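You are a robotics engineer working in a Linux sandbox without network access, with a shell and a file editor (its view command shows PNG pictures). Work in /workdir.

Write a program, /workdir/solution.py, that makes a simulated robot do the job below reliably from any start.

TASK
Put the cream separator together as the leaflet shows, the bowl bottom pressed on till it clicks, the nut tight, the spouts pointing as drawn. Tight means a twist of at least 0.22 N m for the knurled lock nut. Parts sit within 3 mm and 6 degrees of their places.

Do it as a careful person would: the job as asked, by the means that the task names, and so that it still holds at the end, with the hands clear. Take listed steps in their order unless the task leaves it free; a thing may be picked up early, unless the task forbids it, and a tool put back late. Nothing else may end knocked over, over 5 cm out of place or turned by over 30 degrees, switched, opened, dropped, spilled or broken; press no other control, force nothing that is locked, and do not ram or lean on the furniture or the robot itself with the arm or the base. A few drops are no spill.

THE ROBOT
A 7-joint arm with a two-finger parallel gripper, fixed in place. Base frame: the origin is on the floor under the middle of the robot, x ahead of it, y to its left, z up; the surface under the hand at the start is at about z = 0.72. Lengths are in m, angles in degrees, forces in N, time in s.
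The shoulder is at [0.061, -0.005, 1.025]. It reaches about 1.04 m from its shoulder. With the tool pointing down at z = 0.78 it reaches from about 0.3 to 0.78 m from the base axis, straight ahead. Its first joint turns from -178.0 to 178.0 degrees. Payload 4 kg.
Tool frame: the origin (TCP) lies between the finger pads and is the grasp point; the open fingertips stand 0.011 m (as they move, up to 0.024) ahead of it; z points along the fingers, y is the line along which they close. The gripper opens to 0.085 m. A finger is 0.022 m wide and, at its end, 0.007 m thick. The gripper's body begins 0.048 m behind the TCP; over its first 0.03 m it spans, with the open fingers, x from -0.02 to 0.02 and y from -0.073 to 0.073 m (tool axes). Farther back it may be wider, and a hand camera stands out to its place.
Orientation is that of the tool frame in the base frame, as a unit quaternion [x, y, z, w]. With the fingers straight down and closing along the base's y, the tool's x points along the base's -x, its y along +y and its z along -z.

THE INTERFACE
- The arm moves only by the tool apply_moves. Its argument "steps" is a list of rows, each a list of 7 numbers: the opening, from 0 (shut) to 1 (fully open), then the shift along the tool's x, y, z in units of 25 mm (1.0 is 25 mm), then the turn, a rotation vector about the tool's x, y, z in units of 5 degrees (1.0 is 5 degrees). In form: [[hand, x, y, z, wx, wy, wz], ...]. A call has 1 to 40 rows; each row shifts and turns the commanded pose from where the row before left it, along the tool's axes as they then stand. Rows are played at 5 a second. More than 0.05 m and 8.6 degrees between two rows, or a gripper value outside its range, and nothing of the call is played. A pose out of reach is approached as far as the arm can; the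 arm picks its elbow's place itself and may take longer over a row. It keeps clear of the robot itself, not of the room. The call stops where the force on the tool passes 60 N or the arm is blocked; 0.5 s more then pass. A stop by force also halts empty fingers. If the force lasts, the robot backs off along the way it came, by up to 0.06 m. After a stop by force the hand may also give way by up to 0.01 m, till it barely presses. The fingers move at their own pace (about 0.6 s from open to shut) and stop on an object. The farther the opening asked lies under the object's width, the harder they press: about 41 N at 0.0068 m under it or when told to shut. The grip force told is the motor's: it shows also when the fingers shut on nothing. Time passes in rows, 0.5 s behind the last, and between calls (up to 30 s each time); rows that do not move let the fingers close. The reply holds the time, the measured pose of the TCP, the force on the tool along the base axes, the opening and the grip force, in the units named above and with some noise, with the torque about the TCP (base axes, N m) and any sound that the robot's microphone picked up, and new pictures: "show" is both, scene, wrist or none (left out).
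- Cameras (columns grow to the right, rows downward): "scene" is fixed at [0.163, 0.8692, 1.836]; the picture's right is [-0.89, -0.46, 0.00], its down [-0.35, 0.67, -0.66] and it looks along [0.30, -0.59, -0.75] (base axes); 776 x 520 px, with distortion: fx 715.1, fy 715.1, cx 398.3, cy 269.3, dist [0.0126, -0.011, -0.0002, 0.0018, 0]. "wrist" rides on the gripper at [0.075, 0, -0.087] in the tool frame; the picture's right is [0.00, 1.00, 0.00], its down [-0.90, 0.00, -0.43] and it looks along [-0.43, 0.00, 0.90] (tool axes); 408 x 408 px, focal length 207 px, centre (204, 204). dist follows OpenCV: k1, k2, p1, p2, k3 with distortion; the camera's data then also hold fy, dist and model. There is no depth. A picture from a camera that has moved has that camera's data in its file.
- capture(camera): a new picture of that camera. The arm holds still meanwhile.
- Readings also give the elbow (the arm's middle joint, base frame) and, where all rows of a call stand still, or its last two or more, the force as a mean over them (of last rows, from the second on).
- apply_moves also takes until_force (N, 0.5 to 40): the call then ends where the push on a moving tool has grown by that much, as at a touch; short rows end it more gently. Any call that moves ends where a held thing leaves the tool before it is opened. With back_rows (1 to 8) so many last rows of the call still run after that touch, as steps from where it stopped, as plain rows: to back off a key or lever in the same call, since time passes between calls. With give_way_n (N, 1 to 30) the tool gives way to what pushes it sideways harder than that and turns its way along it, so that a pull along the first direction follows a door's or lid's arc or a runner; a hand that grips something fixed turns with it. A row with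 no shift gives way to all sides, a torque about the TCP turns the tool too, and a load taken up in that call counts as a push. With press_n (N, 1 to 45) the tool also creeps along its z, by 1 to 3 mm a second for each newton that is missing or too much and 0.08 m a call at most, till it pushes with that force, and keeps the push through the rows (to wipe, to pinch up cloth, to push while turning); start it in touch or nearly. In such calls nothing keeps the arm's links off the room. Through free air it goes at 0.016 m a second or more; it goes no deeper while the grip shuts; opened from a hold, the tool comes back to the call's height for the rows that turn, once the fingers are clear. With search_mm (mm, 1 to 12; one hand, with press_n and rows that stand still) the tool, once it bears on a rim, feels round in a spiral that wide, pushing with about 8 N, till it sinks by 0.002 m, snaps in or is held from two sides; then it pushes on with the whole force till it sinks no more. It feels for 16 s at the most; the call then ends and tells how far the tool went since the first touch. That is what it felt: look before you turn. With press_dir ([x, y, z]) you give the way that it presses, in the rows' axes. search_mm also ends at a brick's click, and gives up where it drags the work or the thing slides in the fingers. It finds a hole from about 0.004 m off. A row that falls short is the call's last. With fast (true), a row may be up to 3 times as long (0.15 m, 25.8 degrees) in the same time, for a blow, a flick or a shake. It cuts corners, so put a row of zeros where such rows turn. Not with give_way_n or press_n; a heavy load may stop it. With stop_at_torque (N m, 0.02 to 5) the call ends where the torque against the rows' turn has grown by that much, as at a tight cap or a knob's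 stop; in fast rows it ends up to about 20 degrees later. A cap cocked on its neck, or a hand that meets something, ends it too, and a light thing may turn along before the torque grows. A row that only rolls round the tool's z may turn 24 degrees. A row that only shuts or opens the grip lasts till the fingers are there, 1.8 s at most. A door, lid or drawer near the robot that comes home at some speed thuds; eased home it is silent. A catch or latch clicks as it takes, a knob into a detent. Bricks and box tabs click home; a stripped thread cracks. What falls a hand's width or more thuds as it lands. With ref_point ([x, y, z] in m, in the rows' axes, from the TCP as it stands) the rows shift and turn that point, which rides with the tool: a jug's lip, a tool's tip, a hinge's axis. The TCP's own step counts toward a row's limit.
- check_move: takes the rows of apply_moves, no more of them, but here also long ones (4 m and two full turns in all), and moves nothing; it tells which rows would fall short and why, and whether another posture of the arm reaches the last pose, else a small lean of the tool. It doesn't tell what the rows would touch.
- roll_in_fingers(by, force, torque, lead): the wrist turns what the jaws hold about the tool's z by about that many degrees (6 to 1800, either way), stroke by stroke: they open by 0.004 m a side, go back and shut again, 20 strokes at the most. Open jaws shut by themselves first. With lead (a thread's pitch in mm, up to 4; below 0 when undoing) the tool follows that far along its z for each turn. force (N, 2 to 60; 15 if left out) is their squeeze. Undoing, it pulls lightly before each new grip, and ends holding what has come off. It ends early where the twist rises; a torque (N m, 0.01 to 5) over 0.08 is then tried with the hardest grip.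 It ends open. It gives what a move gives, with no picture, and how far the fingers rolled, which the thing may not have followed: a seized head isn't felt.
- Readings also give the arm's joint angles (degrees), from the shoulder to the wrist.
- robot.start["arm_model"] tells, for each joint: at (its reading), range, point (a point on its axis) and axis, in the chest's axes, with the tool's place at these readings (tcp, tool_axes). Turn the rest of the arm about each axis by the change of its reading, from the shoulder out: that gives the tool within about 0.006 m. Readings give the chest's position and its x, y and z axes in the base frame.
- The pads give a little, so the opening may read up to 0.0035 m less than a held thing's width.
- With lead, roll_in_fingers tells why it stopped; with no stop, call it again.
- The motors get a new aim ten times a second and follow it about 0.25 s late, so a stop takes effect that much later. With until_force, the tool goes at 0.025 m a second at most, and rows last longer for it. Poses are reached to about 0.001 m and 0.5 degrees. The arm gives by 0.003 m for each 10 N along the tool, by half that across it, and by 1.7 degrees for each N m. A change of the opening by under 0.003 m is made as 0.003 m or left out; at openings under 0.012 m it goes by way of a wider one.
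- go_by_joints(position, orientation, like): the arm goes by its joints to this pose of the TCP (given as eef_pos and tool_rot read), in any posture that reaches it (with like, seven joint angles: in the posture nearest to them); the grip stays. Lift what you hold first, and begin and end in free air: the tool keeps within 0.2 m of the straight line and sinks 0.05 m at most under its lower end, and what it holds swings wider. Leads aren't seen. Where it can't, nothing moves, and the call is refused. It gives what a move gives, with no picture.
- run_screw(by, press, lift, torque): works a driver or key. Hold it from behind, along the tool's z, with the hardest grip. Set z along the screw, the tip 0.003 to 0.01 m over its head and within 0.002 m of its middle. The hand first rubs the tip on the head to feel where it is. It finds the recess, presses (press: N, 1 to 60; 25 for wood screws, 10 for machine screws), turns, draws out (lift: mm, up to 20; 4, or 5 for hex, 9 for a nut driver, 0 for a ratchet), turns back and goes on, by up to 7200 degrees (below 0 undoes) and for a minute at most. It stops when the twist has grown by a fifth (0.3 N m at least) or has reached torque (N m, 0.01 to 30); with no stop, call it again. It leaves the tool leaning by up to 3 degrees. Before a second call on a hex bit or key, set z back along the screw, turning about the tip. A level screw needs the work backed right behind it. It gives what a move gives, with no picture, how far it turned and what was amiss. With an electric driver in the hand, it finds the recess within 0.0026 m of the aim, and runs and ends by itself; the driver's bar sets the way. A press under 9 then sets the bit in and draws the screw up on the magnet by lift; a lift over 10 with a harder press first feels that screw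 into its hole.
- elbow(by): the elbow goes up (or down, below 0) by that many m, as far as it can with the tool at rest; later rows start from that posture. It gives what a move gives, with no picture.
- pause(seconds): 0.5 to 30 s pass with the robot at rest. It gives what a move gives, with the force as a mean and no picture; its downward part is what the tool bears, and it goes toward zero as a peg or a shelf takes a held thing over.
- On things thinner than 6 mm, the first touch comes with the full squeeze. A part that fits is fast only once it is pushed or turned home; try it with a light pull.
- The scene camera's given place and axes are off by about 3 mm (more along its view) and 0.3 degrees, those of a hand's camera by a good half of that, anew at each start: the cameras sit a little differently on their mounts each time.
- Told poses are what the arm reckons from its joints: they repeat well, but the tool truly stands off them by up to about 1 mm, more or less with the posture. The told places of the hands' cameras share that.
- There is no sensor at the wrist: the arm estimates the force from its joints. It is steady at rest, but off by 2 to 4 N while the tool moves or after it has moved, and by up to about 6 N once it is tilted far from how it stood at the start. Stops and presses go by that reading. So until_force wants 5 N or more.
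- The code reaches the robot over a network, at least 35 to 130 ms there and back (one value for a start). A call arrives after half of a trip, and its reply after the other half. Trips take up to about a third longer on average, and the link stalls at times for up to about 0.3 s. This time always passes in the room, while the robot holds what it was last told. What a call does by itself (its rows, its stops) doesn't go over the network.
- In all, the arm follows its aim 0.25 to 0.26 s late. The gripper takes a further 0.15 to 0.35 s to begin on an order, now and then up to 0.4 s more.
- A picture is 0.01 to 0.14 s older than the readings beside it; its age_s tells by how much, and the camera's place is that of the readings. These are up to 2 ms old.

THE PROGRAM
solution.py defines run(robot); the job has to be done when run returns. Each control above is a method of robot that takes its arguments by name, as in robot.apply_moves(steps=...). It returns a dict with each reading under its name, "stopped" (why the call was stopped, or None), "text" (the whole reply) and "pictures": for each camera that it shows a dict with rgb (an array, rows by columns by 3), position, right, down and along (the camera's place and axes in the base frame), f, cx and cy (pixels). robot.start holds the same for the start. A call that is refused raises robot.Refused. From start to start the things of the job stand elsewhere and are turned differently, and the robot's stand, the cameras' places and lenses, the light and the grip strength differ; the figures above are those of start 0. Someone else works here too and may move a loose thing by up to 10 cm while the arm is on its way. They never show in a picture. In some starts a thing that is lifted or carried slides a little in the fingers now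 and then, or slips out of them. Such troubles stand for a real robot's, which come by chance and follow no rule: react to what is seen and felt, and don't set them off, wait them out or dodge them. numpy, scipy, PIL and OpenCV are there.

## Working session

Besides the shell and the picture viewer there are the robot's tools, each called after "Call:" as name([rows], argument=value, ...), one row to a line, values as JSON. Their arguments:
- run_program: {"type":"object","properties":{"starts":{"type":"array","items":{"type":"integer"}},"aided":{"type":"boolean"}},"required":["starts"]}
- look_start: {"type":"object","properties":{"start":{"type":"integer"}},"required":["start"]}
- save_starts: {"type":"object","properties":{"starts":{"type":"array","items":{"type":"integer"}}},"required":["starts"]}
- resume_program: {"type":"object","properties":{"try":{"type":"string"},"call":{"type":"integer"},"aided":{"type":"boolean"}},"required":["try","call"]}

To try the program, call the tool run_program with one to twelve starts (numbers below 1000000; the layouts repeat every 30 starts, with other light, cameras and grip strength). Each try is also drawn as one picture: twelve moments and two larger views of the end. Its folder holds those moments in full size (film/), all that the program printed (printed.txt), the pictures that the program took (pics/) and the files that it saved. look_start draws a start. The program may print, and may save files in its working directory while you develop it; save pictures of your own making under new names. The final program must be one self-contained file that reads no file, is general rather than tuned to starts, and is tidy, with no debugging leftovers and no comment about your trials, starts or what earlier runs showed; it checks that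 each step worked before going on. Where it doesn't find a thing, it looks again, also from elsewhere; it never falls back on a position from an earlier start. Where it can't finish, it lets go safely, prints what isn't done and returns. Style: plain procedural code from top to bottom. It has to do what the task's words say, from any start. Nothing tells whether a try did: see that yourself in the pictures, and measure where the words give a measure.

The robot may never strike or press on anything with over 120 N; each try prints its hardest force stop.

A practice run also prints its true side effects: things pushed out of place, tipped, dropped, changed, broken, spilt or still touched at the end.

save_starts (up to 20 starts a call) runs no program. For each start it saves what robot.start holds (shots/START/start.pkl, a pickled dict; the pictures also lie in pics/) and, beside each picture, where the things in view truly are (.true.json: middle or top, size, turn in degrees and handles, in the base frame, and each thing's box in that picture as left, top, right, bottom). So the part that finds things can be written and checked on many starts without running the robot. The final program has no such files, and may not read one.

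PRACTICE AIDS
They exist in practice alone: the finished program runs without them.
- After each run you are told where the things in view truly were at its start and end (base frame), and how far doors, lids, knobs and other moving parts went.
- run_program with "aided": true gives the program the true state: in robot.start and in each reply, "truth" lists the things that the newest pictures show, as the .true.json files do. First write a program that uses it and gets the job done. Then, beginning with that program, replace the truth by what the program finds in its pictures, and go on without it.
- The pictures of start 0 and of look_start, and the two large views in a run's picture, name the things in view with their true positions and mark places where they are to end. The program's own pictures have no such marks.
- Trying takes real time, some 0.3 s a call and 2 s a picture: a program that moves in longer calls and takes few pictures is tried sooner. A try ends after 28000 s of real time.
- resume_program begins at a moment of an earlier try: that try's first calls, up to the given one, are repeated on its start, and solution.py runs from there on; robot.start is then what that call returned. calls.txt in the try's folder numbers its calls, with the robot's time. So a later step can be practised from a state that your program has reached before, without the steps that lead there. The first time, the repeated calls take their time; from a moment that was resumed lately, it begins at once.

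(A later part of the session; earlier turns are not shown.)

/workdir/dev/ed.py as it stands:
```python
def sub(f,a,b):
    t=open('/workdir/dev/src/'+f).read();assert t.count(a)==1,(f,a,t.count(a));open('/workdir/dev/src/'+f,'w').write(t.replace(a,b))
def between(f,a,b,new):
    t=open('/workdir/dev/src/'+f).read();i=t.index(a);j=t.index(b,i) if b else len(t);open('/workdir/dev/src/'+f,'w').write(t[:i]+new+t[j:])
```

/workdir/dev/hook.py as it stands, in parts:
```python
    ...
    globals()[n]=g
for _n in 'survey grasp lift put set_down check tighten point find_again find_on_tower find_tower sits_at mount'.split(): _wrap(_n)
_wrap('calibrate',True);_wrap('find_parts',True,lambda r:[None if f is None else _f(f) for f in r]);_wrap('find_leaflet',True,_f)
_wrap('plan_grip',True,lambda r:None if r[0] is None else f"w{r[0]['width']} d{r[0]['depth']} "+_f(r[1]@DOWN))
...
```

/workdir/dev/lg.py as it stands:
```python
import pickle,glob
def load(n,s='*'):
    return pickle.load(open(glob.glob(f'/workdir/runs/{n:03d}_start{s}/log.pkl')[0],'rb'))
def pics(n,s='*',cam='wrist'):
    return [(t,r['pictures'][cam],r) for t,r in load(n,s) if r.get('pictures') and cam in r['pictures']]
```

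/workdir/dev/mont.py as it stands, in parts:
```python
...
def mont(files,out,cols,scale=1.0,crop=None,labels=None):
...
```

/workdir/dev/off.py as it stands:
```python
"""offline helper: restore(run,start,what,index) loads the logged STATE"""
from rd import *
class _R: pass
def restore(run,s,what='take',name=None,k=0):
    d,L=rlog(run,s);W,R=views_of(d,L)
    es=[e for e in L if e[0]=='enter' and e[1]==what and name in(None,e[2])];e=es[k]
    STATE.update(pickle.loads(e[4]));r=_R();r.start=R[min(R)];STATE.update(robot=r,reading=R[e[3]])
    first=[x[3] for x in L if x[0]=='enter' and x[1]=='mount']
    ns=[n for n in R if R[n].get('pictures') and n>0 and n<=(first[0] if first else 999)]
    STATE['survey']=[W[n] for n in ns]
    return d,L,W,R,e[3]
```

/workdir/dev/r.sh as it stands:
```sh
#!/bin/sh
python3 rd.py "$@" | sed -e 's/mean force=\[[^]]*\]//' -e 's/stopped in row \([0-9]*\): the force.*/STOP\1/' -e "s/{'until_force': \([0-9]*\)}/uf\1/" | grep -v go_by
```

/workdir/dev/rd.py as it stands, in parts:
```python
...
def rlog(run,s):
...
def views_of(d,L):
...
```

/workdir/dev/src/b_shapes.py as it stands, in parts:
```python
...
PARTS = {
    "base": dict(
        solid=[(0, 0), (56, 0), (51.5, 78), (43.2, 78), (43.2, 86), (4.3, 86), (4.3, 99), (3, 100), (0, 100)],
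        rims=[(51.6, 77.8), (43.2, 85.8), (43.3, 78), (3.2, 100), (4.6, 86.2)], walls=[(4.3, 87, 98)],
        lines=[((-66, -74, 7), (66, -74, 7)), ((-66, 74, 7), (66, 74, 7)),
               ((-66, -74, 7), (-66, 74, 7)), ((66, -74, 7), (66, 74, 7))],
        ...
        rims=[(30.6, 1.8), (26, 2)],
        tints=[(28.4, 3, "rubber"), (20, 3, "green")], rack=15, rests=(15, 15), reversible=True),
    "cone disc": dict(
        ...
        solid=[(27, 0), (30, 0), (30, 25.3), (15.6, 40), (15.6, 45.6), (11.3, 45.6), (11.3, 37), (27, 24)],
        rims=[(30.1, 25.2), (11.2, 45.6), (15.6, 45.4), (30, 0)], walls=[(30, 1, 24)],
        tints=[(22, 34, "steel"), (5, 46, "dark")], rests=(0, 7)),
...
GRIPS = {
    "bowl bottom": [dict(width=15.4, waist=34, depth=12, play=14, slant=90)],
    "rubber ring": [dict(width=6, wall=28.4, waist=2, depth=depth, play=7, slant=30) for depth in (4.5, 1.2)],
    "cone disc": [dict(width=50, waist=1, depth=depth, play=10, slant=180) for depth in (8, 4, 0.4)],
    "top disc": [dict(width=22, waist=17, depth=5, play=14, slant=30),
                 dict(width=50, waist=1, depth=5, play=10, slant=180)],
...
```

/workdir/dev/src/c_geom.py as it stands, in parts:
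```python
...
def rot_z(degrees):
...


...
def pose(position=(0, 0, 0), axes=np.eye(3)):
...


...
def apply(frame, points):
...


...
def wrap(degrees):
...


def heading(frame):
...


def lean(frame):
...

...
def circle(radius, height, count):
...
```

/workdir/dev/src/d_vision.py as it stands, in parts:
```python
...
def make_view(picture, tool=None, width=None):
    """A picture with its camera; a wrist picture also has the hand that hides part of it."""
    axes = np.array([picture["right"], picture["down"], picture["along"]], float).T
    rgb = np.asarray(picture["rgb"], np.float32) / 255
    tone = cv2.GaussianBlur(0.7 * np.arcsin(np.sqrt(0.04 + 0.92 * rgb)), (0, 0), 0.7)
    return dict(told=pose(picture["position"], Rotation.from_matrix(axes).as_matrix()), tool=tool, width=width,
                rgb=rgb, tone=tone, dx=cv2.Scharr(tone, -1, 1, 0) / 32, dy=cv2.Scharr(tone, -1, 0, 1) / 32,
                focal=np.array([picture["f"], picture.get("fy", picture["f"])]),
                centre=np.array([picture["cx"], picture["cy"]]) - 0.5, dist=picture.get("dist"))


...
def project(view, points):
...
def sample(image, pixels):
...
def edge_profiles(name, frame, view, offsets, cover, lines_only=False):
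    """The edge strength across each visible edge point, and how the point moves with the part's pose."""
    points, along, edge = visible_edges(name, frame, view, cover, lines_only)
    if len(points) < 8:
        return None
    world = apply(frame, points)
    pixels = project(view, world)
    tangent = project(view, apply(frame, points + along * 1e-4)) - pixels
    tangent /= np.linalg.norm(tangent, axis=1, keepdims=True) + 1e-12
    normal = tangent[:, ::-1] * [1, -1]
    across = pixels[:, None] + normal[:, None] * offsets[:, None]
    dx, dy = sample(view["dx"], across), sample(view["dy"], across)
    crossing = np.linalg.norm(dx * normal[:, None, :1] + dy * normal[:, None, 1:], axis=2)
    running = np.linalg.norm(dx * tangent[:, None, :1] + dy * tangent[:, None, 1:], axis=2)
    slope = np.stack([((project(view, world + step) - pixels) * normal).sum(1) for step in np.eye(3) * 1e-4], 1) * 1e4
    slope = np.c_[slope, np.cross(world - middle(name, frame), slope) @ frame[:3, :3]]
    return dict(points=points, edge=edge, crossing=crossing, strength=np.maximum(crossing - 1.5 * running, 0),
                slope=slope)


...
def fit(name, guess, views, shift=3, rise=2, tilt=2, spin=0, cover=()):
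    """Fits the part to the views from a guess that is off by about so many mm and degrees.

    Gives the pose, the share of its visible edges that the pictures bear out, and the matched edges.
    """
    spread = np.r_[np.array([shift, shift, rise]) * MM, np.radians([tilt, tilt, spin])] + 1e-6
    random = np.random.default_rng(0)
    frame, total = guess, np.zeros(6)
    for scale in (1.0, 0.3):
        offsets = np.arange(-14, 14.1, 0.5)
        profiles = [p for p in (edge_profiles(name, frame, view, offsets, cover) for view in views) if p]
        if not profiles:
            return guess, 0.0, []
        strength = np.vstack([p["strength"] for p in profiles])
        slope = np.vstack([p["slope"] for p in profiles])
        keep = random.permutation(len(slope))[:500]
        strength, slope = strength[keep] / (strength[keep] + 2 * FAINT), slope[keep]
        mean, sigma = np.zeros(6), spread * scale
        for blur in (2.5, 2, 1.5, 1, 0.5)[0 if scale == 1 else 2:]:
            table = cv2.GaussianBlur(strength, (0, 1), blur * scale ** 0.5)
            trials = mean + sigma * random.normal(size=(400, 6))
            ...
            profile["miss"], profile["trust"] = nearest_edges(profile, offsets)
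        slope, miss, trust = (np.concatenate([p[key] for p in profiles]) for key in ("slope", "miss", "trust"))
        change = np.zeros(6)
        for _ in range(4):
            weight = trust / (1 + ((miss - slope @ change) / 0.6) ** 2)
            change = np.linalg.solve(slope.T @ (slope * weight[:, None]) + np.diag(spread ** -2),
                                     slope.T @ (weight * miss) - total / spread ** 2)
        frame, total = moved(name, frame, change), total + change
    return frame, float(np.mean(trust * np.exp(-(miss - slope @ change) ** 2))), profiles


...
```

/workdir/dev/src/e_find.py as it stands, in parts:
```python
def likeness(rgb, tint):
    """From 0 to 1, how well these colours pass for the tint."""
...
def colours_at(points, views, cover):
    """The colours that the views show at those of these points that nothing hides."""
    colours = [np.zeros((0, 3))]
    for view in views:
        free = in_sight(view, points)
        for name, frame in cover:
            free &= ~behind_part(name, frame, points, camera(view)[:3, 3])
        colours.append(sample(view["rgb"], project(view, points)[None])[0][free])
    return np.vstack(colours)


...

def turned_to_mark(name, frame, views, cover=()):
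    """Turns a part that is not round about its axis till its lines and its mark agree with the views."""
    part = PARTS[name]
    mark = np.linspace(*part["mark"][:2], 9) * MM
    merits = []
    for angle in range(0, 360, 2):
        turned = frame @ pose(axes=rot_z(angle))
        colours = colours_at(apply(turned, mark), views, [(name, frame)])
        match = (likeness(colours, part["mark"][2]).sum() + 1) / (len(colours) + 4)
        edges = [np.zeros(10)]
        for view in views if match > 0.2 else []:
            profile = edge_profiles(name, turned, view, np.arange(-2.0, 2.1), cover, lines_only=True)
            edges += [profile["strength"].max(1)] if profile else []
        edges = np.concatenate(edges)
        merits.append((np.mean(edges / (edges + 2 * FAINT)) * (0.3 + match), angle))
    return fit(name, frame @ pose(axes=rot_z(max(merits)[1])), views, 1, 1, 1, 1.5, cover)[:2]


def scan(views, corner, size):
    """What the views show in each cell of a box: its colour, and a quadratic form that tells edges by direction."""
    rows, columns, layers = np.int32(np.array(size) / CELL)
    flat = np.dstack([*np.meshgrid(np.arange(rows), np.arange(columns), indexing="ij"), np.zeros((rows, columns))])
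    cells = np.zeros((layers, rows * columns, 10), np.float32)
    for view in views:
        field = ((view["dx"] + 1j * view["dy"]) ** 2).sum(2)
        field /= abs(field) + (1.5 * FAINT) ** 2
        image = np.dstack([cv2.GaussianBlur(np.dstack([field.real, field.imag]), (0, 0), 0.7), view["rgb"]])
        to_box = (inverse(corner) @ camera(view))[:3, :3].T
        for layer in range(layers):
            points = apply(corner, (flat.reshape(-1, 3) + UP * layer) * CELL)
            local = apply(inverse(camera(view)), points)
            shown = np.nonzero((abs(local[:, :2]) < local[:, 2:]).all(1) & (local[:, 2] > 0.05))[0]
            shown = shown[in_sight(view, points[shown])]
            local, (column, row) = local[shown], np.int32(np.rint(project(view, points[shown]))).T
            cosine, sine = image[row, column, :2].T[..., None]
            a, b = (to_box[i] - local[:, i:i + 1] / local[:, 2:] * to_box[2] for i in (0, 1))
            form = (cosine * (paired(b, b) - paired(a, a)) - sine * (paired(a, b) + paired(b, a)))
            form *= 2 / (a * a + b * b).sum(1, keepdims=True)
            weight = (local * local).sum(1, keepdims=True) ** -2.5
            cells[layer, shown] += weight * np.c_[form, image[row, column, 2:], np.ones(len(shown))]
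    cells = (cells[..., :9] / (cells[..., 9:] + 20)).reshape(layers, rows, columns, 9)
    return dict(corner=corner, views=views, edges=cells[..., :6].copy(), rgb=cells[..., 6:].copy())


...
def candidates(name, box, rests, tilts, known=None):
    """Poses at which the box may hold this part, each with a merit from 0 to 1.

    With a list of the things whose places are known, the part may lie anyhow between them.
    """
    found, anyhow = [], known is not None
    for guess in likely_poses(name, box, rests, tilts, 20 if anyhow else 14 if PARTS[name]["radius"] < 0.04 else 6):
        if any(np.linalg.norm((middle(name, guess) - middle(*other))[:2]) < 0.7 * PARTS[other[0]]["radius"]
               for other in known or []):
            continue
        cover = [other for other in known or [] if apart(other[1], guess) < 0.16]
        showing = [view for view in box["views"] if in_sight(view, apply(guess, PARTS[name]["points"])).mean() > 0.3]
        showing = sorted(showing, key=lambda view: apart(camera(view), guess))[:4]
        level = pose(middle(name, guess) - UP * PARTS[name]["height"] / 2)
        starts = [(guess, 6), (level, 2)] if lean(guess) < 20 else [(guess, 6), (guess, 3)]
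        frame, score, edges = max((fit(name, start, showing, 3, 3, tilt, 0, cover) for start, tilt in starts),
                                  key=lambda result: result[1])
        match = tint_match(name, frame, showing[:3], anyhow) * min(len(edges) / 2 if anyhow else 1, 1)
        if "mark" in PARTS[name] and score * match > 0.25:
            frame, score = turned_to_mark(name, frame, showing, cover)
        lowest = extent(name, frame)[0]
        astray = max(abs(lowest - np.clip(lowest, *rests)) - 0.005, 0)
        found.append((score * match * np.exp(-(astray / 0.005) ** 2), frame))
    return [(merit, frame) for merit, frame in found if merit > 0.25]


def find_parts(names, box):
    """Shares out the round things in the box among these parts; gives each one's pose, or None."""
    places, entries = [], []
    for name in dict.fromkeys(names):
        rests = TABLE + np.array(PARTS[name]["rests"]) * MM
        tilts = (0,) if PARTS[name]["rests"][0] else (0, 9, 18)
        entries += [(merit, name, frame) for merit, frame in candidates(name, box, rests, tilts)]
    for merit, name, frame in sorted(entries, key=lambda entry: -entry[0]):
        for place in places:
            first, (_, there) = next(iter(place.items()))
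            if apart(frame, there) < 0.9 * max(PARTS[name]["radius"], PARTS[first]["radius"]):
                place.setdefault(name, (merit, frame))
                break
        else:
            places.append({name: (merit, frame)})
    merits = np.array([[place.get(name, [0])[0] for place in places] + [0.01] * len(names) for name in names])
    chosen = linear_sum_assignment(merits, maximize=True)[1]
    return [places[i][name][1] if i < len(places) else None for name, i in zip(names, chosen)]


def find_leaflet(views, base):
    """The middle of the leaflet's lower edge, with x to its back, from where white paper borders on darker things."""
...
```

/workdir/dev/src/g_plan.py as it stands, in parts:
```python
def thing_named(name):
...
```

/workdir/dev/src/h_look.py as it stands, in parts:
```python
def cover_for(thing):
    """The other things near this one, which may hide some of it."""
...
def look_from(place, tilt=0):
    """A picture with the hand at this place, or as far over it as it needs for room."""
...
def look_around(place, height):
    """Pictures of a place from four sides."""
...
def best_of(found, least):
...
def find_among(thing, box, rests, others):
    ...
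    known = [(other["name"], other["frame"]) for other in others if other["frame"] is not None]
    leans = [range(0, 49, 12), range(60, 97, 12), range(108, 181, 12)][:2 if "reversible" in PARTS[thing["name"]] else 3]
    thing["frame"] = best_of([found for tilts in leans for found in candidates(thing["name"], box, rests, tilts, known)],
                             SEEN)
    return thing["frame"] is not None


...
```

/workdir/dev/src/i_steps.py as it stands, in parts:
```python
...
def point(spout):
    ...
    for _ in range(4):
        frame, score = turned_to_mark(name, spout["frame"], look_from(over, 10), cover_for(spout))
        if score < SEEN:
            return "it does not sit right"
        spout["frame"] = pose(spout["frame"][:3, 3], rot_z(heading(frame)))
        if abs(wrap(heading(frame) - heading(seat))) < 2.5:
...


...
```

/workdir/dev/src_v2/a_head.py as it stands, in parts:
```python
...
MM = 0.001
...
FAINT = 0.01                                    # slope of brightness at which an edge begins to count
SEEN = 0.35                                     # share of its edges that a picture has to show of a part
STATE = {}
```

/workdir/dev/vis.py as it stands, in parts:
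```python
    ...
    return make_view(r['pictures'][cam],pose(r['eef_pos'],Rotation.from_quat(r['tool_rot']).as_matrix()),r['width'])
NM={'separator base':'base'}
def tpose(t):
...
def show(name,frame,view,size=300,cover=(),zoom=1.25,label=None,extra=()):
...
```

```bash
cd /workdir/dev; cat > sm.py <<'E'
"""sm.py RUN START [all]: the 'say' lines of mounts that had trouble (or all), with call numbers"""
from rd import *
import re
d,L=rlog(int(sys.argv[1]),sys.argv[2]);cur=[];n=0;bad=False;k=0
for e in L:
    if e[0]=='call':
        n=e[1];r=e[4]
        if r.get('heard') or (r['stopped'] and 'grown' not in r['stopped'] and 'asked' not in r['stopped']): cur.append(f"{n}:[{r.get('heard') or ''} {(r['stopped'] or '')[:30]}]")
    if e[0]=='say':
        t=re.sub(r' cpu .*','',e[1]);t=re.sub(r'np.float64','',t)
        w=t.split()
        fail=(w[0] in'grasp lift put check tighten point mount set_down' .split() and not t.endswith('None')) or (w[0]=='sits_at' and t.endswith('False')) or w[0] in('find_tower','find_again')
        bad|=fail
        if w[0] not in('calibrate','find_parts','find_leaflet') and not (w[0]=='sits_at' and t.endswith('True')): cur.append(f"{n}:{w[0]}>{t.split('->')[1][1:90]}")
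        if w[0] in('mount','survey'):
            if bad or len(sys.argv)>3: print('*',t[:30],'|',' | '.join(cur)[:1800])
            cur=[];bad=False
E
python3 sm.py 20 6; python3 sm.py 20 4; python3 sm.py 20 3;python3 sm.py 20 7
```

```text
* mount cream spout -> None | 324:plan_grip>w4 d9 (45.9,26.5,37.5)l0.0h120 | 326:plan_grip>w4 d9 (45.9,26.5,37.5)l0.0h120 | 331:grasp>None | 334:lift>None | 343:put>None | 346:check>None | 348:turned_to_mark>('(531.0,14.8,868.2)l0.4h140', (140.2), 0.63) | 348:plan_grip>w4 d9 (0.0,53.0,37.5)l0.0h180 | 350:plan_grip>w4 d9 (0.0,53.0,37.5)l0.0h180 | 355:grasp>None | 367:check>None | 369:turned_to_mark>('(531.5,13.7,868.4)l0.5h134', (133.8), 0.63) | 369:plan_grip>w4 d9 (34.1,40.6,37.5)l0.0h140 | 371:plan_grip>w4 d9 (34.1,40.6,37.5)l0.0h140 | 376:grasp>None | 388:check>None | 390:turned_to_mark>('(529.8,13.7,868.3)l0.6h136', (135.7), 0.62) | 390:plan_grip>w4 d9 (-49.8,-18.1,37.5)l0.0h-70 | 392:plan_grip>w4 d9 (-49.8,-18.1,37.5)l0.0h-70 | 397:grasp>None | 409:check>None | 411:turned_to_mark>('(530.6,15.3,868.2)l0.5h-54', (-54.0), 0.71) | 411:plan_grip>w4 d9 (9.2,52.2,37.5)l0.0h170 | 413:plan_grip>w4 d9 (9.2,52.2,37.5)l0.0h170 | 418:grasp>None | 440:check>None | 440:point>it does not point as drawn | 450:candidates>[] | 450:candidates>[] | 450:candidates>[(0.34, '(529.4,102.7,794.0)l103.8h102'), (0.3, '(440.1,84.6,780.1)l106.2h-167'), (0.28,  | 458:find_on_tower>True | 458:find_again>True | 460:turned_to_mark>('(531.0,15.8,868.1)l0.6h142', (142.0), 0.62) | 460:plan_grip>w4 d9 (26.5,-45.9,37.5)l0.0h-150 | 463:plan_grip>w4 d9 (26.5,-45.9,37.5)l0.0h-150 | 468:grasp>None | 480:check>None | 482:turned_to_mark>('(530.3,15.2,868.2)l0.5h-54', (-53.8), 0.68) | 482:plan_grip>w4 d9 (53.0,-0.0,37.5)l0.0h-90 | 484:plan_grip>w4 d9 (53.0,0.0,37.5)l0.0h-90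 | 489:grasp>None | 516:check>None | 518:turned_to_mark>('(527.3,13.6,868.2)l0.4h115', (114.6), 0.69) | 518:plan_grip>w4 d9 (-34.1,-40.6,37.5)l0.0h140 | 520:plan_grip>w4 d9 (-34.0,-40.6,37.5)l0.0h140 | 525:grasp>None | 540:check>None | 542:turned_to_mark>('(531.6,16.1,868
* mount float chamber -> there i | 542:plan_grip>w4 d11 (9.5,52.2,39.5)l0.0h-10 | 546:grasp>it is not where it was | 556:candidates>[(0.39, '(613.4,-194.8,726.7)l0.5h-0')] | 556:candidates>[(0.29, '(499.0,-179.5,774.3)l84.2h-0')] | 556:candidates>[(0.56, '(614.2,-193.6,771.4)l175.7h-146')] | 556:find_again>True | 556:plan_grip>None | 556:grasp>there is no way to grip it | 565:candidates>[(0.43, '(613.1,-195.0,727.4)l0.1h0')] | 565:candidates>[(0.3, '(500.9,-178.9,773.9)l84.4h-0'), (0.27, '(558.0,-173.9,772.8)l84.2h1')] | 565:candidates>[(0.61, '(613.5,-194.4,770.7)l178.0h-141')] | 565:find_again>True | 565:plan_grip>None | 565:grasp>there is no way to grip it | 574:candidates>[(0.45, '(613.3,-195.0,727.1)l0.4h0')] | 574:candidates>[(0.28, '(499.1,-179.3,775.0)l84.2h-0')] | 574:candidates>[(0.59, '(614.0,-194.5,770.5)l177.9h-177')] | 574:find_again>True | 574:plan_grip>None | 574:grasp>there is no way to grip it | 583:candidates>[(0.45, '(613.4,-195.0,726.9)l0.5h0')] | 583:candidates>[(0.3, '(498.8,-179.0,773.1)l84.5h-0')] | 583:candidates>[(0.6, '(613.4,-193.5,771.3)l175.6h-99')] | 583:find_again>True | 583:plan_grip>None | 583:grasp>there is no way to grip it | 592:candidates>[(0.5, '(613.2,-195.5,727.4)l0.8h0')] | 592:candidates>[] | 592:candidates>[(0.65, '(613.5,-194.7,770.4)l178.6h-138')] | 592:find_again>True | 592:plan_grip>None | 592:grasp>there is no way to grip it | 601:candidates>[(0.38, '(613.1,-194.8,726.8)l0.3h-0')] | 601:candidates>[(0.3, '(501.7,-179.0,774.5)l84.4h-0')] | 601:candidates>[(0.54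, '(613.4,-193.7,771.8)l176.1h-94')] | 601:find_again>True | 601:plan_grip>None | 601:grasp>there is no way to grip it | 610:candidates>[(0.42, '(613.4,-195.0,726.8)l0.6h0')] | 610:candidates>[(0.29, '(499.3,-179.0,772.9)l84.5h-0')] | 610:candidates>[(0.57, '(614.0,-193.4,771.2)l175.4h-139')] | 610:f
* mount bowl bottom -> None | 18:plan_grip>w15.4 d12 (-0.1,-0.1,46.5)l0.0h30 | 21:plan_grip>w15.4 d12 (-0.0,-0.0,46.5)l0.0h30 | 23:grasp>it is not where it was | 33:candidates>[(0.62, '(478.4,207.2,719.8)l0.3h0')] | 33:candidates>[] | 33:candidates>[] | 33:find_again>True | 33:plan_grip>w15.4 d12 (0.0,0.0,46.5)l0.0h30 | 36:plan_grip>w15.4 d12 (-0.0,-0.0,46.5)l0.0h30 | 41:grasp>None | 44:lift>None | 53:[snap ] | 54:put>None | 58:check>None | 58:mount>None
* mount cone disc -> None | 131:plan_grip>w50 d8 (0.1,0.0,13.9)l0.0h30 | 135:plan_grip>w50 d8 (0.0,0.0,13.9)l0.0h30 | 140:grasp>None | 143:lift>None | 152:put>None | 155:sits_at>False | 163:check>None | 163:mount>None
* mount cone disc -> None | 163:plan_grip>w50 d8 (-0.2,-0.4,13.9)l0.0h-120 | 165:plan_grip>w50 d8 (-0.0,-0.0,13.9)l0.0h-120 | 170:grasp>None | 173:lift>None | 182:put>None | 185:sits_at>False | 193:check>None | 193:mount>None
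* mount cone disc -> None | 215:plan_grip>w50 d8 (0.3,0.2,13.9)l0.0h30 | 219:plan_grip>w50 d8 (0.0,0.0,13.9)l0.0h30 | 224:grasp>None | 227:lift>None | 236:put>None | 239:sits_at>False | 247:check>None | 247:mount>None
* mount lock nut -> None | 294:plan_grip>w32 d1 (-4.5,-5.3,29.0)l30.0h50 | 299:plan_grip>w32 d1 (-4.5,-5.3,29.0)l30.0h50 | 304:grasp>None | 307:lift>None | 314:put>it is not in the hand | 325:candidates>[] | 325:candidates>[] | 333:find_on_tower>True | 333:find_again>True | 346:check>None | 346:tighten>None | 346:mount>None
* mount rubber ring -> None | 43:plan_grip>w6 d4.5 (-28.4,0.5,22.1)l0.0h90 | 48:plan_grip>w6 d4.5 (-28.4,-0.0,22.1)l0.0h90 | 53:grasp>None | 56:lift>None | 65:put>None | 68:sits_at>False | 80:check>None | 80:mount>None
* mount cone disc -> None | 153:plan_grip>w50 d8 (0.3,0.2,13.9)l0.0h-140 | 157:plan_grip>w50 d8 (-0.0,-0.0,13.9)l0.0h-140 | 162:grasp>None | 165:lift>None | 174:put>None | 177:sits_at>False | 189:check>None | 189:mount>None
* mount cone disc -> None | 211:plan_grip>w50 d8 (0.0,-0.1,13.9)l0.0h-80 | 215:plan_grip>w50 d8 (-0.0,0.0,13.9)l0.0h-80 | 220:grasp>None | 223:lift>None | 232:put>None | 235:sits_at>False | 247:check>None | 247:mount>None
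* mount top disc -> None | 247:plan_grip>w22 d5 (0.5,1.3,36.3)l10.0h-110 | 251:plan_grip>w22 d5 (0.5,0.8,36.4)l10.0h-120 | 256:grasp>None | 259:lift>None | 268:put>None | 271:sits_at>False | 283:check>None | 283:mount>None
```

```bash
cd /workdir/dev; cat pv.py; cat > t22.py <<'E'
from off import *
d,L,W,R,n=restore(20,6,'point','cream spout');sp=thing_named('cream spout')
ims=[show('cream spout',sp['frame'],W[348],500,cover_for(sp),zoom=2.5),show('cream spout',sp['frame']@pose(axes=rot_z(-40)),W[348],500,cover_for(sp),zoom=2.5)]
d,L,W,R,n=restore(20,6,'grasp','float chamber');sp=thing_named('float chamber')
ims+=[show('float chamber',sp['frame'],W[546],500,zoom=1.5)]
mont(ims,'m1.png',3)
E
python3 t22.py; ./r.sh 20 6 543 546
```

```text
"""pv.py RUN START scale cols n1 n2 ... [crop=x0,y0,x1,y1]: montage of the wrist pictures of these calls"""
from rd import *
a=[x for x in sys.argv[1:] if '=' not in x];o=dict(x.split('=') for x in sys.argv[1:] if '=' in x)
d,L=rlog(int(a[0]),a[1]);W,R=views_of(d,L)
ns=[int(x) for x in a[4:]] or [e[1] for e in L if e[0]=="call" and e[4].get("pictures") and e[2]!="start"]
ims=[np.uint8(255*W[n]['rgb'][:,:,::-1]**0.8) for n in ns]
mont(ims,'m1.png',int(a[3]),float(a[2]),[int(x) for x in o['crop'].split(',')] if 'crop' in o else None,ns)
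543 apply t1029 (410.8,11.9,966.6) l10.0 h2.8 F[1, 0, 0] w17.2/0   
    fit float chamber v[546] q0.29 (611.4,-196.0,724.5) l7.8 h-0.2 d[-2.3, -0.6, -3.9] err[0.4, 0.2, -2.1] z726.5 tilt0
    fit float chamber v[546] q0.28 (613.0,-194.6,726.9) l0.0 h-0.2 d[1.6, 1.4, -0.1] err[-0.0, 0.4, 0.4] z726.5 tilt0
  # grasp float chamber -> it is not where it was cpu 0.3
```

View /workdir/dev/m1.png

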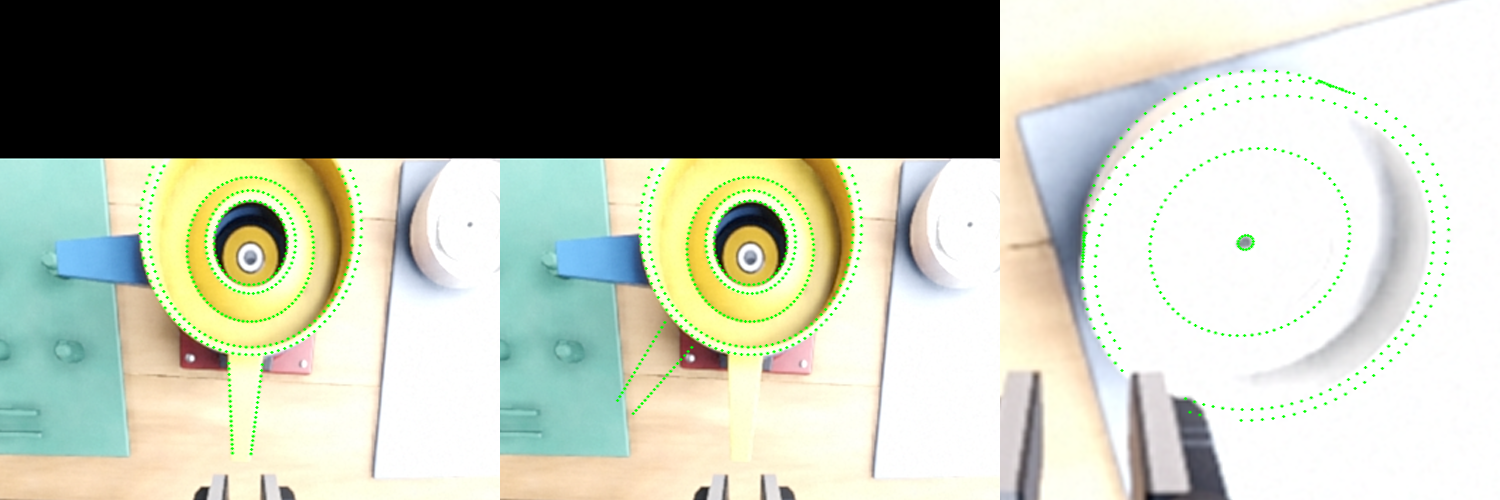

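```bash
cd /workdir/dev; cat > t22.py <<'E'
from off import *
d,L,W,R,n=restore(20,6,'grasp','float chamber');sp=thing_named('float chamber')
v=W[546];p=project(v,apply(sp['frame'],circle(53,35,16)*MM));print((sample(v['rgb'],p[None])[0]*255).round().astype(int).tolist())
print(np.histogram(v['rgb'].min(2)*255,[0,200,230,240,245,248,250,252,254,256])[0])
d,L,W,R,n=restore(20,6,'point','cream spout');sp=thing_named('cream spout');v=W[348]
p=project(v,apply(sp['frame'],np.array([[90,y,15] for y in range(-16,17,2)])*MM));print((sample(v['rgb'],p[None])[0]*255).round().astype(int).tolist())
for s in (3,4,6,7):
    d,L=rlog(20,s);W,R=views_of(d,L);ns=[n for n in R if n and R[n].get('pictures')][::6]
    print(s,np.round([(W[n]['rgb'].min(2)>0.96).mean() for n in ns],2))
E
python3 t22.py
```

```text
[[255, 255, 254], [255, 255, 255], [254, 254, 254], [255, 255, 255], [254, 254, 254], [255, 255, 255], [218, 211, 214], [255, 255, 255], [254, 254, 254], [255, 255, 255], [255, 255, 255], [255, 255, 255], [254, 255, 255], [254, 254, 254], [255, 255, 255], [255, 255, 255]]
[70117 33149  8085  3945  2406  2002  2551  9527 34682]
[[254, 254, 223], [254, 255, 225], [254, 254, 227], [255, 255, 224], [255, 255, 203], [255, 255, 204], [254, 254, 206], [255, 255, 208], [255, 255, 209], [253, 253, 208], [255, 255, 211], [254, 253, 220], [254, 254, 231], [254, 255, 228], [255, 255, 228], [254, 254, 228], [254, 254, 228]]
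3 [0.   0.   0.01 0.01 0.   0.01 0.01 0.01 0.01 0.01 0.02 0.01 0.   0.
 0.   0.   0.05 0.   0.  ]
4 [0. 0. 0. 0. 0. 0. 0. 0. 0. 0. 0. 0. 0. 0. 0. 0. 0. 0. 0. 0. 0. 0. 0. 0.]
6 [0.07 0.09 0.01 0.02 0.03 0.04 0.05 0.04 0.01 0.   0.01 0.11 0.   0.11
 0.   0.12 0.03 0.08 0.12 0.14 0.06 0.03 0.26 0.08 0.03 0.08 0.2  0.08
 0.09]
7 [0.   0.   0.01 0.01 0.01 0.   0.01 0.   0.   0.01 0.01 0.01 0.01 0.
 0.   0.01 0.05 0.   0.03 0.06 0.01 0.  ]
```

```bash
cd /workdir/dev; python3 - <<'E'
from ed import *
sub('d_vision.py','''                rgb=rgb, tone=tone, dx=cv2.Scharr(tone, -1, 1, 0) / 32, dy=cv2.Scharr(tone, -1, 0, 1) / 32,
''','''                rgb=rgb, dx=cv2.Scharr(tone, -1, 1, 0) / 32, dy=cv2.Scharr(tone, -1, 0, 1) / 32,
                glare=cv2.erode(np.float32(rgb.min(2) > 0.96), np.ones((3, 3), np.uint8)),
''')
sub('d_vision.py','''    return dict(points=points, edge=edge, crossing=crossing, strength=np.maximum(crossing - 1.5 * running, 0),
                slope=slope)''','''    return dict(edge=edge, crossing=crossing, strength=np.maximum(crossing - 1.5 * running, 0), slope=slope,
                weight=1 - 0.8 * sample(view["glare"], pixels[None])[0])''')
sub('d_vision.py','''    return frame, float(np.mean(trust * np.exp(-(miss - slope @ change) ** 2))), profiles''','''    weights = np.concatenate([profile["weight"] for profile in profiles])
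    return frame, np.average(trust * np.exp(-(miss - slope @ change) ** 2), weights=weights), len(profiles)''')
sub('d_vision.py','''    Gives the pose, the share of its visible edges that the pictures bear out, and the matched edges.''','''    Gives the pose, the share of its visible edges that the pictures bear out, and how many views show it.''')
t=open('src/d_vision.py').read().replace('return guess, 0.0, []','return guess, 0.0, 0');open('src/d_vision.py','w').write(t)
sub('e_find.py','''        frame, score, edges = max(''','''        frame, score, count = max(''')
sub('e_find.py','min(len(edges) / 2 if anyhow else 1, 1)','min(count / 2 if anyhow else 1, 1)')
between('e_find.py','def turned_to_mark','def scan(','''def turned_to_mark(name, frame, views, cover=(), span=180):
    """Turns a part that is not round about its axis, within this span, till its lines and mark agree with the views."""
    part = PARTS[name]
    mark = np.linspace(*part["mark"][:2], 9) * MM
    merits = []
    for angle in np.arange(-span, span, 1.5):
        turned = frame @ pose(axes=rot_z(angle))
        colours = colours_at(apply(turned, mark), views, [(name, frame)])
        match = (likeness(colours, part["mark"][2]).sum() + 1) / (len(colours) + 4)
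        found, seen = np.full(len(part["lines"]), 0.2), np.full(len(part["lines"]), 4.0)
        for view in views if match > 0.2 or span < 180 else []:
            profile = edge_profiles(name, turned, view, np.arange(-2.0, 2.1), cover, lines_only=True)
            if profile:
                line, strength = profile["edge"] - len(part["rims"]), profile["strength"].max(1)
                np.add.at(found, line, strength / (strength + FAINT))
                np.add.at(seen, line, 1)
        merits.append(((0.3 + match) / np.mean(seen / found), angle))
    return fit(name, frame @ pose(axes=rot_z(max(merits)[1])), views, 1, 1, 1, 1, cover)[:2]


''')
E
cat > t23.py <<'E'
from off import *
for s in (3,4,6,7):
    d,L=rlog(20,s);W,R=views_of(d,L)
    for i,e in enumerate(L):
        if e[0]=='enter' and e[1]=='point':
            STATE.update(pickle.loads(e[4]));sp=thing_named(e[2]);n=e[3]
            for x in L[i:]:
                if x[0]=='call': n=x[1]
                if x[0]=='say' and x[1].startswith('point'): break
                if x[0]=='say' and x[1].startswith('turned'):
                    tr=[t['yaw']-90 for t in R[n]['truth'] if t['name']==e[2]]
                    o=[turned_to_mark(e[2],sp['frame'],[W[n]],cover_for(sp),span) for span in (180,30)]
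                    print(s,e[2][:5],n,np.round(wrap(np.array(tr))),[(round(heading(f),1),round(q,2)) for f,q in o])
E
python3 t23.py | sed 's/np.float64//g'
```

```text
3 skim  321 [90.] [((90.4), (0.78)), ((90.4), (0.78))]
3 cream 345 [-179.] [((-179.2), (0.68)), ((-179.2), (0.68))]
4 skim  371 [90.] [((89.8), (0.76)), ((89.8), (0.76))]
4 cream 395 [177.] [((177.2), (0.68)), ((177.2), (0.68))]
4 cream 411 [-180.] [((180.0), (0.68)), ((180.0), (0.68))]
6 skim  324 [90.] [((89.6), (0.73)), ((89.6), (0.73))]
6 cream 348 [-180.] [((179.0), (0.66)), ((179.9), (0.68))]
6 cream 369 [-141.] [((135.0), (0.64)), ((-155.6), (0.64))]
6 cream 390 [-97.] [((-106.5), (0.65)), ((-156.0), (0.63))]
6 cream 411 [-52.] [((136.6), (0.63)), ((156.7), (0.63))]
6 cream 460 [-177.] [((142.1), (0.62)), ((-178.0), (0.66))]
6 cream 482 [-137.] [((136.6), (0.63)), ((-155.6), (0.64))]
6 cream 518 [114.] [((115.0), (0.68)), ((152.6), (0.64))]
6 cream 542 [-180.] [((179.9), (0.72)), ((179.9), (0.72))]
7 skim  365 [90.] [((90.2), (0.77)), ((90.2), (0.77))]
7 cream 389 [-180.] [((-179.9), (0.71)), ((-179.9), (0.71))]
```

```bash
cd /workdir/dev; python3 - <<'E'
from ed import *
between('e_find.py','def turned_to_mark','def scan(','''def turned_to_mark(name, frame, views, cover=(), span=180):
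    """Turns a part that is not round about its axis, within this span, till its lines and mark agree with the views.

    Gives the pose and how clearly the lines show.
    """
    part = PARTS[name]
    mark = np.linspace(*part["mark"][:2], 9) * MM
    merits = []
    for angle in np.arange(-span, span, 1.5):
        turned = frame @ pose(axes=rot_z(angle))
        colours = colours_at(apply(turned, mark), views, [(name, frame)])
        match = (likeness(colours, part["mark"][2]).sum() + 1) / (len(colours) + 4)
        found, seen = np.full(len(part["lines"]), 0.2), np.full(len(part["lines"]), 4.0)
        for view in views if match > 0.2 or span < 180 else []:
            profile = edge_profiles(name, turned, view, np.arange(-2.0, 2.1), cover, lines_only=True)
            if profile:
                line, strength = profile["edge"] - len(part["rims"]), profile["strength"].max(1)
                np.add.at(found, line, strength / (strength + FAINT))
                np.add.at(seen, line, 1)
        clear = 1 / np.mean(seen / found)
        merits.append((clear * (0.3 + match), angle, clear))
    _, angle, clear = max(merits)
    return fit(name, frame @ pose(axes=rot_z(angle)), views, 1, 1, 1, 1, cover)[0], clear


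''')
sub('e_find.py','''            frame, score = turned_to_mark(name, frame, showing, cover)
''','''            frame = turned_to_mark(name, frame, showing, cover)[0]
            score = fit(name, frame, showing, 1, 1, 1, 1, cover)[1]
''')
E
python3 t23.py | sed 's/np.float64//g'
```

```text
3 skim  321 [90.] [((90.4), (0.72)), ((90.4), (0.72))]
3 cream 345 [-179.] [((-179.2), (0.77)), ((-179.2), (0.77))]
4 skim  371 [90.] [((89.8), (0.7)), ((89.8), (0.7))]
4 cream 395 [177.] [((177.2), (0.72)), ((177.2), (0.72))]
4 cream 411 [-180.] [((180.0), (0.71)), ((180.0), (0.71))]
6 skim  324 [90.] [((89.6), (0.75)), ((89.6), (0.75))]
6 cream 348 [-180.] [((179.0), (0.21)), ((179.9), (0.58))]
6 cream 369 [-141.] [((135.0), (0.13)), ((-155.6), (0.16))]
6 cream 390 [-97.] [((-106.5), (0.13)), ((-156.0), (0.15))]
6 cream 411 [-52.] [((136.6), (0.11)), ((156.7), (0.13))]
6 cream 460 [-177.] [((142.1), (0.18)), ((-178.0), (0.54))]
6 cream 482 [-137.] [((136.6), (0.13)), ((-155.6), (0.16))]
6 cream 518 [114.] [((115.0), (0.72)), ((152.6), (0.13))]
6 cream 542 [-180.] [((179.9), (0.71)), ((179.9), (0.71))]
7 skim  365 [90.] [((90.2), (0.73)), ((90.2), (0.73))]
7 cream 389 [-180.] [((-179.9), (0.75)), ((-179.9), (0.75))]
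```

```bash
cd /workdir/dev; python3 - <<'E'
from ed import *
sub('e_find.py','''cover=(), span=180):
    """Turns a part that is not round about its axis, within this span, till its lines and mark agree with the views.
''','''cover=()):
    """Turns a part that is not round about its axis till its lines and its mark agree with the views.
''')
sub('e_find.py','np.arange(-span, span, 1.5)','np.arange(0, 360, 1.5)')
sub('e_find.py','for view in views if match > 0.2 or span < 180 else []:','for view in views:')
sub('i_steps.py','''        frame, score = turned_to_mark(name, spout["frame"], look_from(over, 10), cover_for(spout))
        if score < SEEN:
            return "it does not sit right"
''','''        frame, clear = turned_to_mark(name, spout["frame"], look_from(over, 10), cover_for(spout))
        if clear < SEEN:
            frame, clear = turned_to_mark(name, spout["frame"], look_around(over, over[2]), cover_for(spout))
        if clear < SEEN:
            return "its nose was not seen"
''')
sub('b_shapes.py','(15.6, 45.4), (30, 0)], walls','(15.6, 45.4), (30, 0), (27, 0.5)], walls')
sub('h_look.py','''    leans = [range(0, 49, 12), range(60, 97, 12), range(108, 181, 12)][:2 if "reversible" in PARTS[thing["name"]] else 3]
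    thing["frame"] = best_of([found for tilts in leans for found in candidates(thing["name"], box, rests, tilts, known)],
                             SEEN)
''','''    slant = max(grip["slant"] for grip in GRIPS[thing["name"]])
    leans = [range(0, 49, 12), range(60, 109, 12), range(120, 181, 12)][:3 if slant > 90 else 2]
    found = [one for tilts in leans for one in candidates(thing["name"], box, rests, tilts, known)]
    thing["frame"] = best_of([(merit - 0.04 * (lean(frame) > 25), frame) for merit, frame in found], 0.3)
''')
t=open('src/b_shapes.py').read().replace(', reversible=True','');open('src/b_shapes.py','w').write(t)
E
./r.sh 20 4 296 346 | cut -c1-170 | grep -v "fit bowl"; python3 pv.py 20 4 1 4 307 310 312 329
```

```text
    fit lock nut v[299] q0.65 (580.8,640.6,722.1) l2.4 h0.0 d[-0.3, 0.5, 1.3] 
    fit lock nut v[299] q0.62 (580.9,640.7,720.0) l0.0 h0.0 d[0.1, 0.2, 0.0] 
    fit lock nut v[299] q0.65 (581.0,640.8,721.9) l0.4 h0.0 d[0.1, 0.1, 1.9] 
    fit lock nut v[299] q0.62 (581.0,640.8,720.0) l0.0 h0.0 d[-0.1, -0.1, 0.0] 
  # plan_grip lock nut -> w32 d1 (-4.5,-5.3,29.0)l30.0h50 cpu 1.0
300 apply t490 (576.9,635.6,769.3) l29.8 h49.9 F[-3, 0, 1] w42.0/0  
    fit lock nut v[301] q0.67 (580.5,640.1,721.4) l4.3 h0.0 d[-0.4, -0.7, 1.4] 
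    fit lock nut v[301] q0.56 (581.0,640.6,720.0) l0.0 h0.0 d[0.4, 0.5, 0.0] 
    fit lock nut v[299, 301] q0.68 (580.6,640.1,722.7) l5.8 h0.0 d[0.0, -0.0, 1.3] 
    fit lock nut v[299, 301] q0.59 (581.0,640.6,720.1) l0.0 h0.0 d[0.4, 0.6, 0.1] 
302 apply t492 (577.6,637.0,766.8) l24.2 h50.0 F[-3, -2, 0] w42.0/0  
303 apply t494 (578.4,637.8,752.9) l24.2 h50.0 F[-3, -1, 2] w42.0/0 uf7 
304 apply t496 (577.8,637.5,753.6) l24.3 h50.0 F[-3, -1, 3] w31.5/50   
  # grasp lock nut -> None cpu 2.1
305 apply t497 (580.0,640.0,784.4) l24.2 h50.0 F[-2, -1, -2] w31.5/51  
306 apply t498 (580.0,639.6,824.1) l24.1 h50.0 F[-4, 0, -2] w31.5/50  
    fit lock nut v[307] q0.63 (582.8,643.4,793.8) l5.8 h-0.0 d[-0.2, 1.1, 0.2] 
    fit lock nut v[307] q0.67 (582.9,643.4,794.2) l5.7 h0.0 d[-0.1, 1.1, 0.6] 
    fit lock nut v[307] q0.68 (583.0,643.6,794.6) l5.4 h0.0 d[0.0, 1.2, 0.9] 
  # lift lock nut -> None cpu 0.0
    fit lock nut v[309] q0.51 (614.2,112.4,915.3) l0.1 h-33.0 d[-0.4, -0.1, -0.1] 
    fit lock nut v[309] q0.54 (614.4,112.6,914.9) l1.8 h-33.1 d[-0.2, 0.1, -0.5] 
    fit lock nut v[309] q0.51 (613.5,112.3,915.0) l3.1 h-33.0 d[-1.1, -0.2, -0.4] 
310 apply t505 (623.2,112.5,926.3) l29.9 h16.9 F[-2, 0, -1] w31.5/50  
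    fit lock nut v[311] q0.46 (630.2,115.4,896.2) l0.1 h-33.0 d[-0.0, 0.3, -0.1] 
    fit lock nut v[311] q0.51 (630.3,115.6,895.0) l2.3 h-33.0 d[0.1, 0.5, -1.3] 
    fit lock nut v[311] q0.56 (630.3,115.7,893.5) l3.6 h-33.0 d[0.1, 0.6, -2.7] 
312 apply t507 (624.4,113.5,921.8) l27.0 h17.3 F[-3, 0, 0] w31.5/50 uf7 
313 apply t509 (625.0,113.4,915.9) l27.0 h17.3 F[-2, 0, -1] w31.5/50 uf7 
314 apply t510 (624.4,115.0,913.1) l27.3 h17.3 F[-4, 2, 5] w20.8/1 uf7 STOP5
  # put lock nut -> it is not in the hand cpu 0.1
315 apply t512 (624.4,114.7,913.0) l27.4 h17.3 F[-3, 1, 0] w41.6/0   
316 apply t513 (624.1,113.5,950.1) l26.9 h17.3 F[-2, -1, -2] w41.6/0  
317 apply t515 (624.2,113.6,949.6) l26.9 h17.3 F[-2, -1, -2] w85.3/0   
  # candidates lock nut -> [] cpu 2.9
  # candidates lock nut -> [] cpu 3.5
    fit lock nut v[327, 329, 331, 333] q0.66 (629.8,114.6,874.7) l0.5 h-179.8 d[-0.2, -0.2, -2.3] 
    fit lock nut v[327, 329, 331, 333] q0.66 (629.8,114.5,874.6) l1.3 h-179.8 d[-0.2, -0.3, -2.4] 
    fit lock nut v[327, 329, 331, 333] q0.66 (629.9,114.5,874.6) l1.4 h-179.8 d[-0.1, -0.4, -2.4] 
  # sits_at lock nut -> True cpu 0.2
  # find_on_tower lock nut -> True cpu 0.4
  # find_again lock nut -> True cpu 9.1
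334 apply t549 (570.1,204.5,931.6) l9.9 h22.5 F[-2, -1, 0] w42.4/0   
338 apply t554 (630.1,114.8,904.2) l0.2 h11.9 F[-2, -1, 1] w42.4/0 uf7 
339 roll_ t619 (630.2,114.5,901.0) l0.7 h-168.1 F[-2, 0, 1] w48.3/0 {'by': 1800, 'force': 15, 'torque': 0.35, 'lead': 2}   fingers rolled=900.0 strokes=6
340 apply t621 (629.9,114.6,900.3) l0.2 h-168.1 F[0, 0, 1] w42.4/0  
341 roll_ t681 (630.1,114.3,898.3) l0.5 h-168.1 F[-1, -1, 0] w48.3/0 {'by': 1800, 'force': 15, 'torque': 0.35, 'lead': 2}   fingers rolled=720.0 strokes=5
342 apply t682 (630.0,115.2,898.2) l0.3 h-168.1 F[-1, -1, -1] w42.4/0  
343 roll_ t747 (630.5,114.9,897.8) l0.4 h-9.6 F[-1, 0, 1] w48.3/0 {'by': 1800, 'force': 15, 'torque': 0.35, 'lead': 2} the twist at the wrist rose to the torque asked for
344 apply t749 (630.5,115.1,928.6) l0.4 h-9.6 F[0, 1, 0] w42.4/0  
345 apply t750 (630.2,115.0,933.1) l0.4 h-9.6 F[-1, 1, -1] w42.4/0  
    fit lock nut v[346] q0.61 (630.0,114.6,866.3) l0.1 h-179.8 d[0.0, -0.2, 0.3] 
    fit lock nut v[346] q0.64 (630.4,114.5,866.7) l1.6 h-179.8 d[0.4, -0.3, 0.7] 
    fit lock nut v[346] q0.64 (630.9,114.3,867.3) l3.1 h-179.8 d[0.9, -0.5, 1.3] 
  # sits_at lock nut -> True cpu 0.1
  # check lock nut -> None cpu 0.1
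  # tighten lock nut -> None cpu 0.4
  # mount lock nut -> None cpu 11.8
  # plan_grip skim milk spout -> w4 d8 (40.6,-34.1,86.5)l0.0h-130 cpu 2.4Traceback (most recent call last):
  File "/workdir/dev/pv.py", line 6, in <module>
    ims=[np.uint8(255*W[n]['rgb'][:,:,::-1]**0.8) for n in ns]
                      ~^^^
  File "/workdir/dev/rd.py", line 12, in __missing__
    i=[e[1] for e in cs].index(n);r=cs[i][4];s[n]=make_view(dict(r['pictures']['wrist'],rgb=np.array(Image.open(fs[i]).convert('RGB'))),tl(r),r['width']);s[n]['n']=n;return s[n]
ValueError: 310 is not in list
```

View /workdir/dev/m1.png

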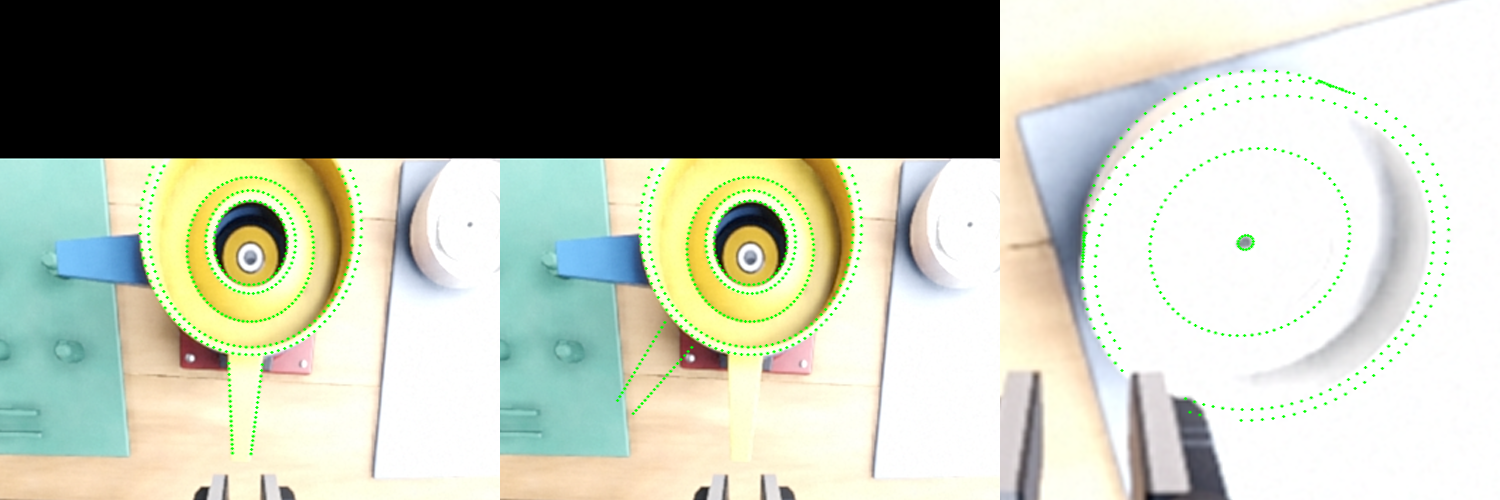

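```bash
cd /workdir/dev; sed -i "s/NM={'separator base':'base'}/NM={'separator base':'base','knurled lock nut':'lock nut'}/" vis.py; cat > t22.py <<'E'
from off import *
seen={}
for s in (3,4,6,7):
    d,L=rlog(20,s);W,R=views_of(d,L)
    for n,r in R.items():
        for t in r.get('truth',[]):
            if t['name'] in('knurled lock nut','bowl bottom'): seen.setdefault((s,t['name'],tuple(t['centre'])),(n,{k:v for k,v in t.items() if k not in('name','box')}))
for k,v in list(seen.items())[:12]: print(k[:2],v)
d,L,W,R,n=restore(20,4,'grasp','lock nut')
f=pose([0.581,0.6407,0.720])
ims=[show('lock nut',f,W[n],400,zoom=1.6) for n in (299,301)]
e=[e for e in L if e[0]=='fit' and e[3]==[307]][0];ims.append(show('lock nut',e[6],W[307],400,zoom=1.6))
e=[e for e in L if e[0]=='fit' and e[3]==[311]][0];ims.append(show('lock nut',e[6],W[311],400,zoom=1.6))
mont(ims,'m1.png',4)
E
python3 t22.py
```

```text
(no output)
```

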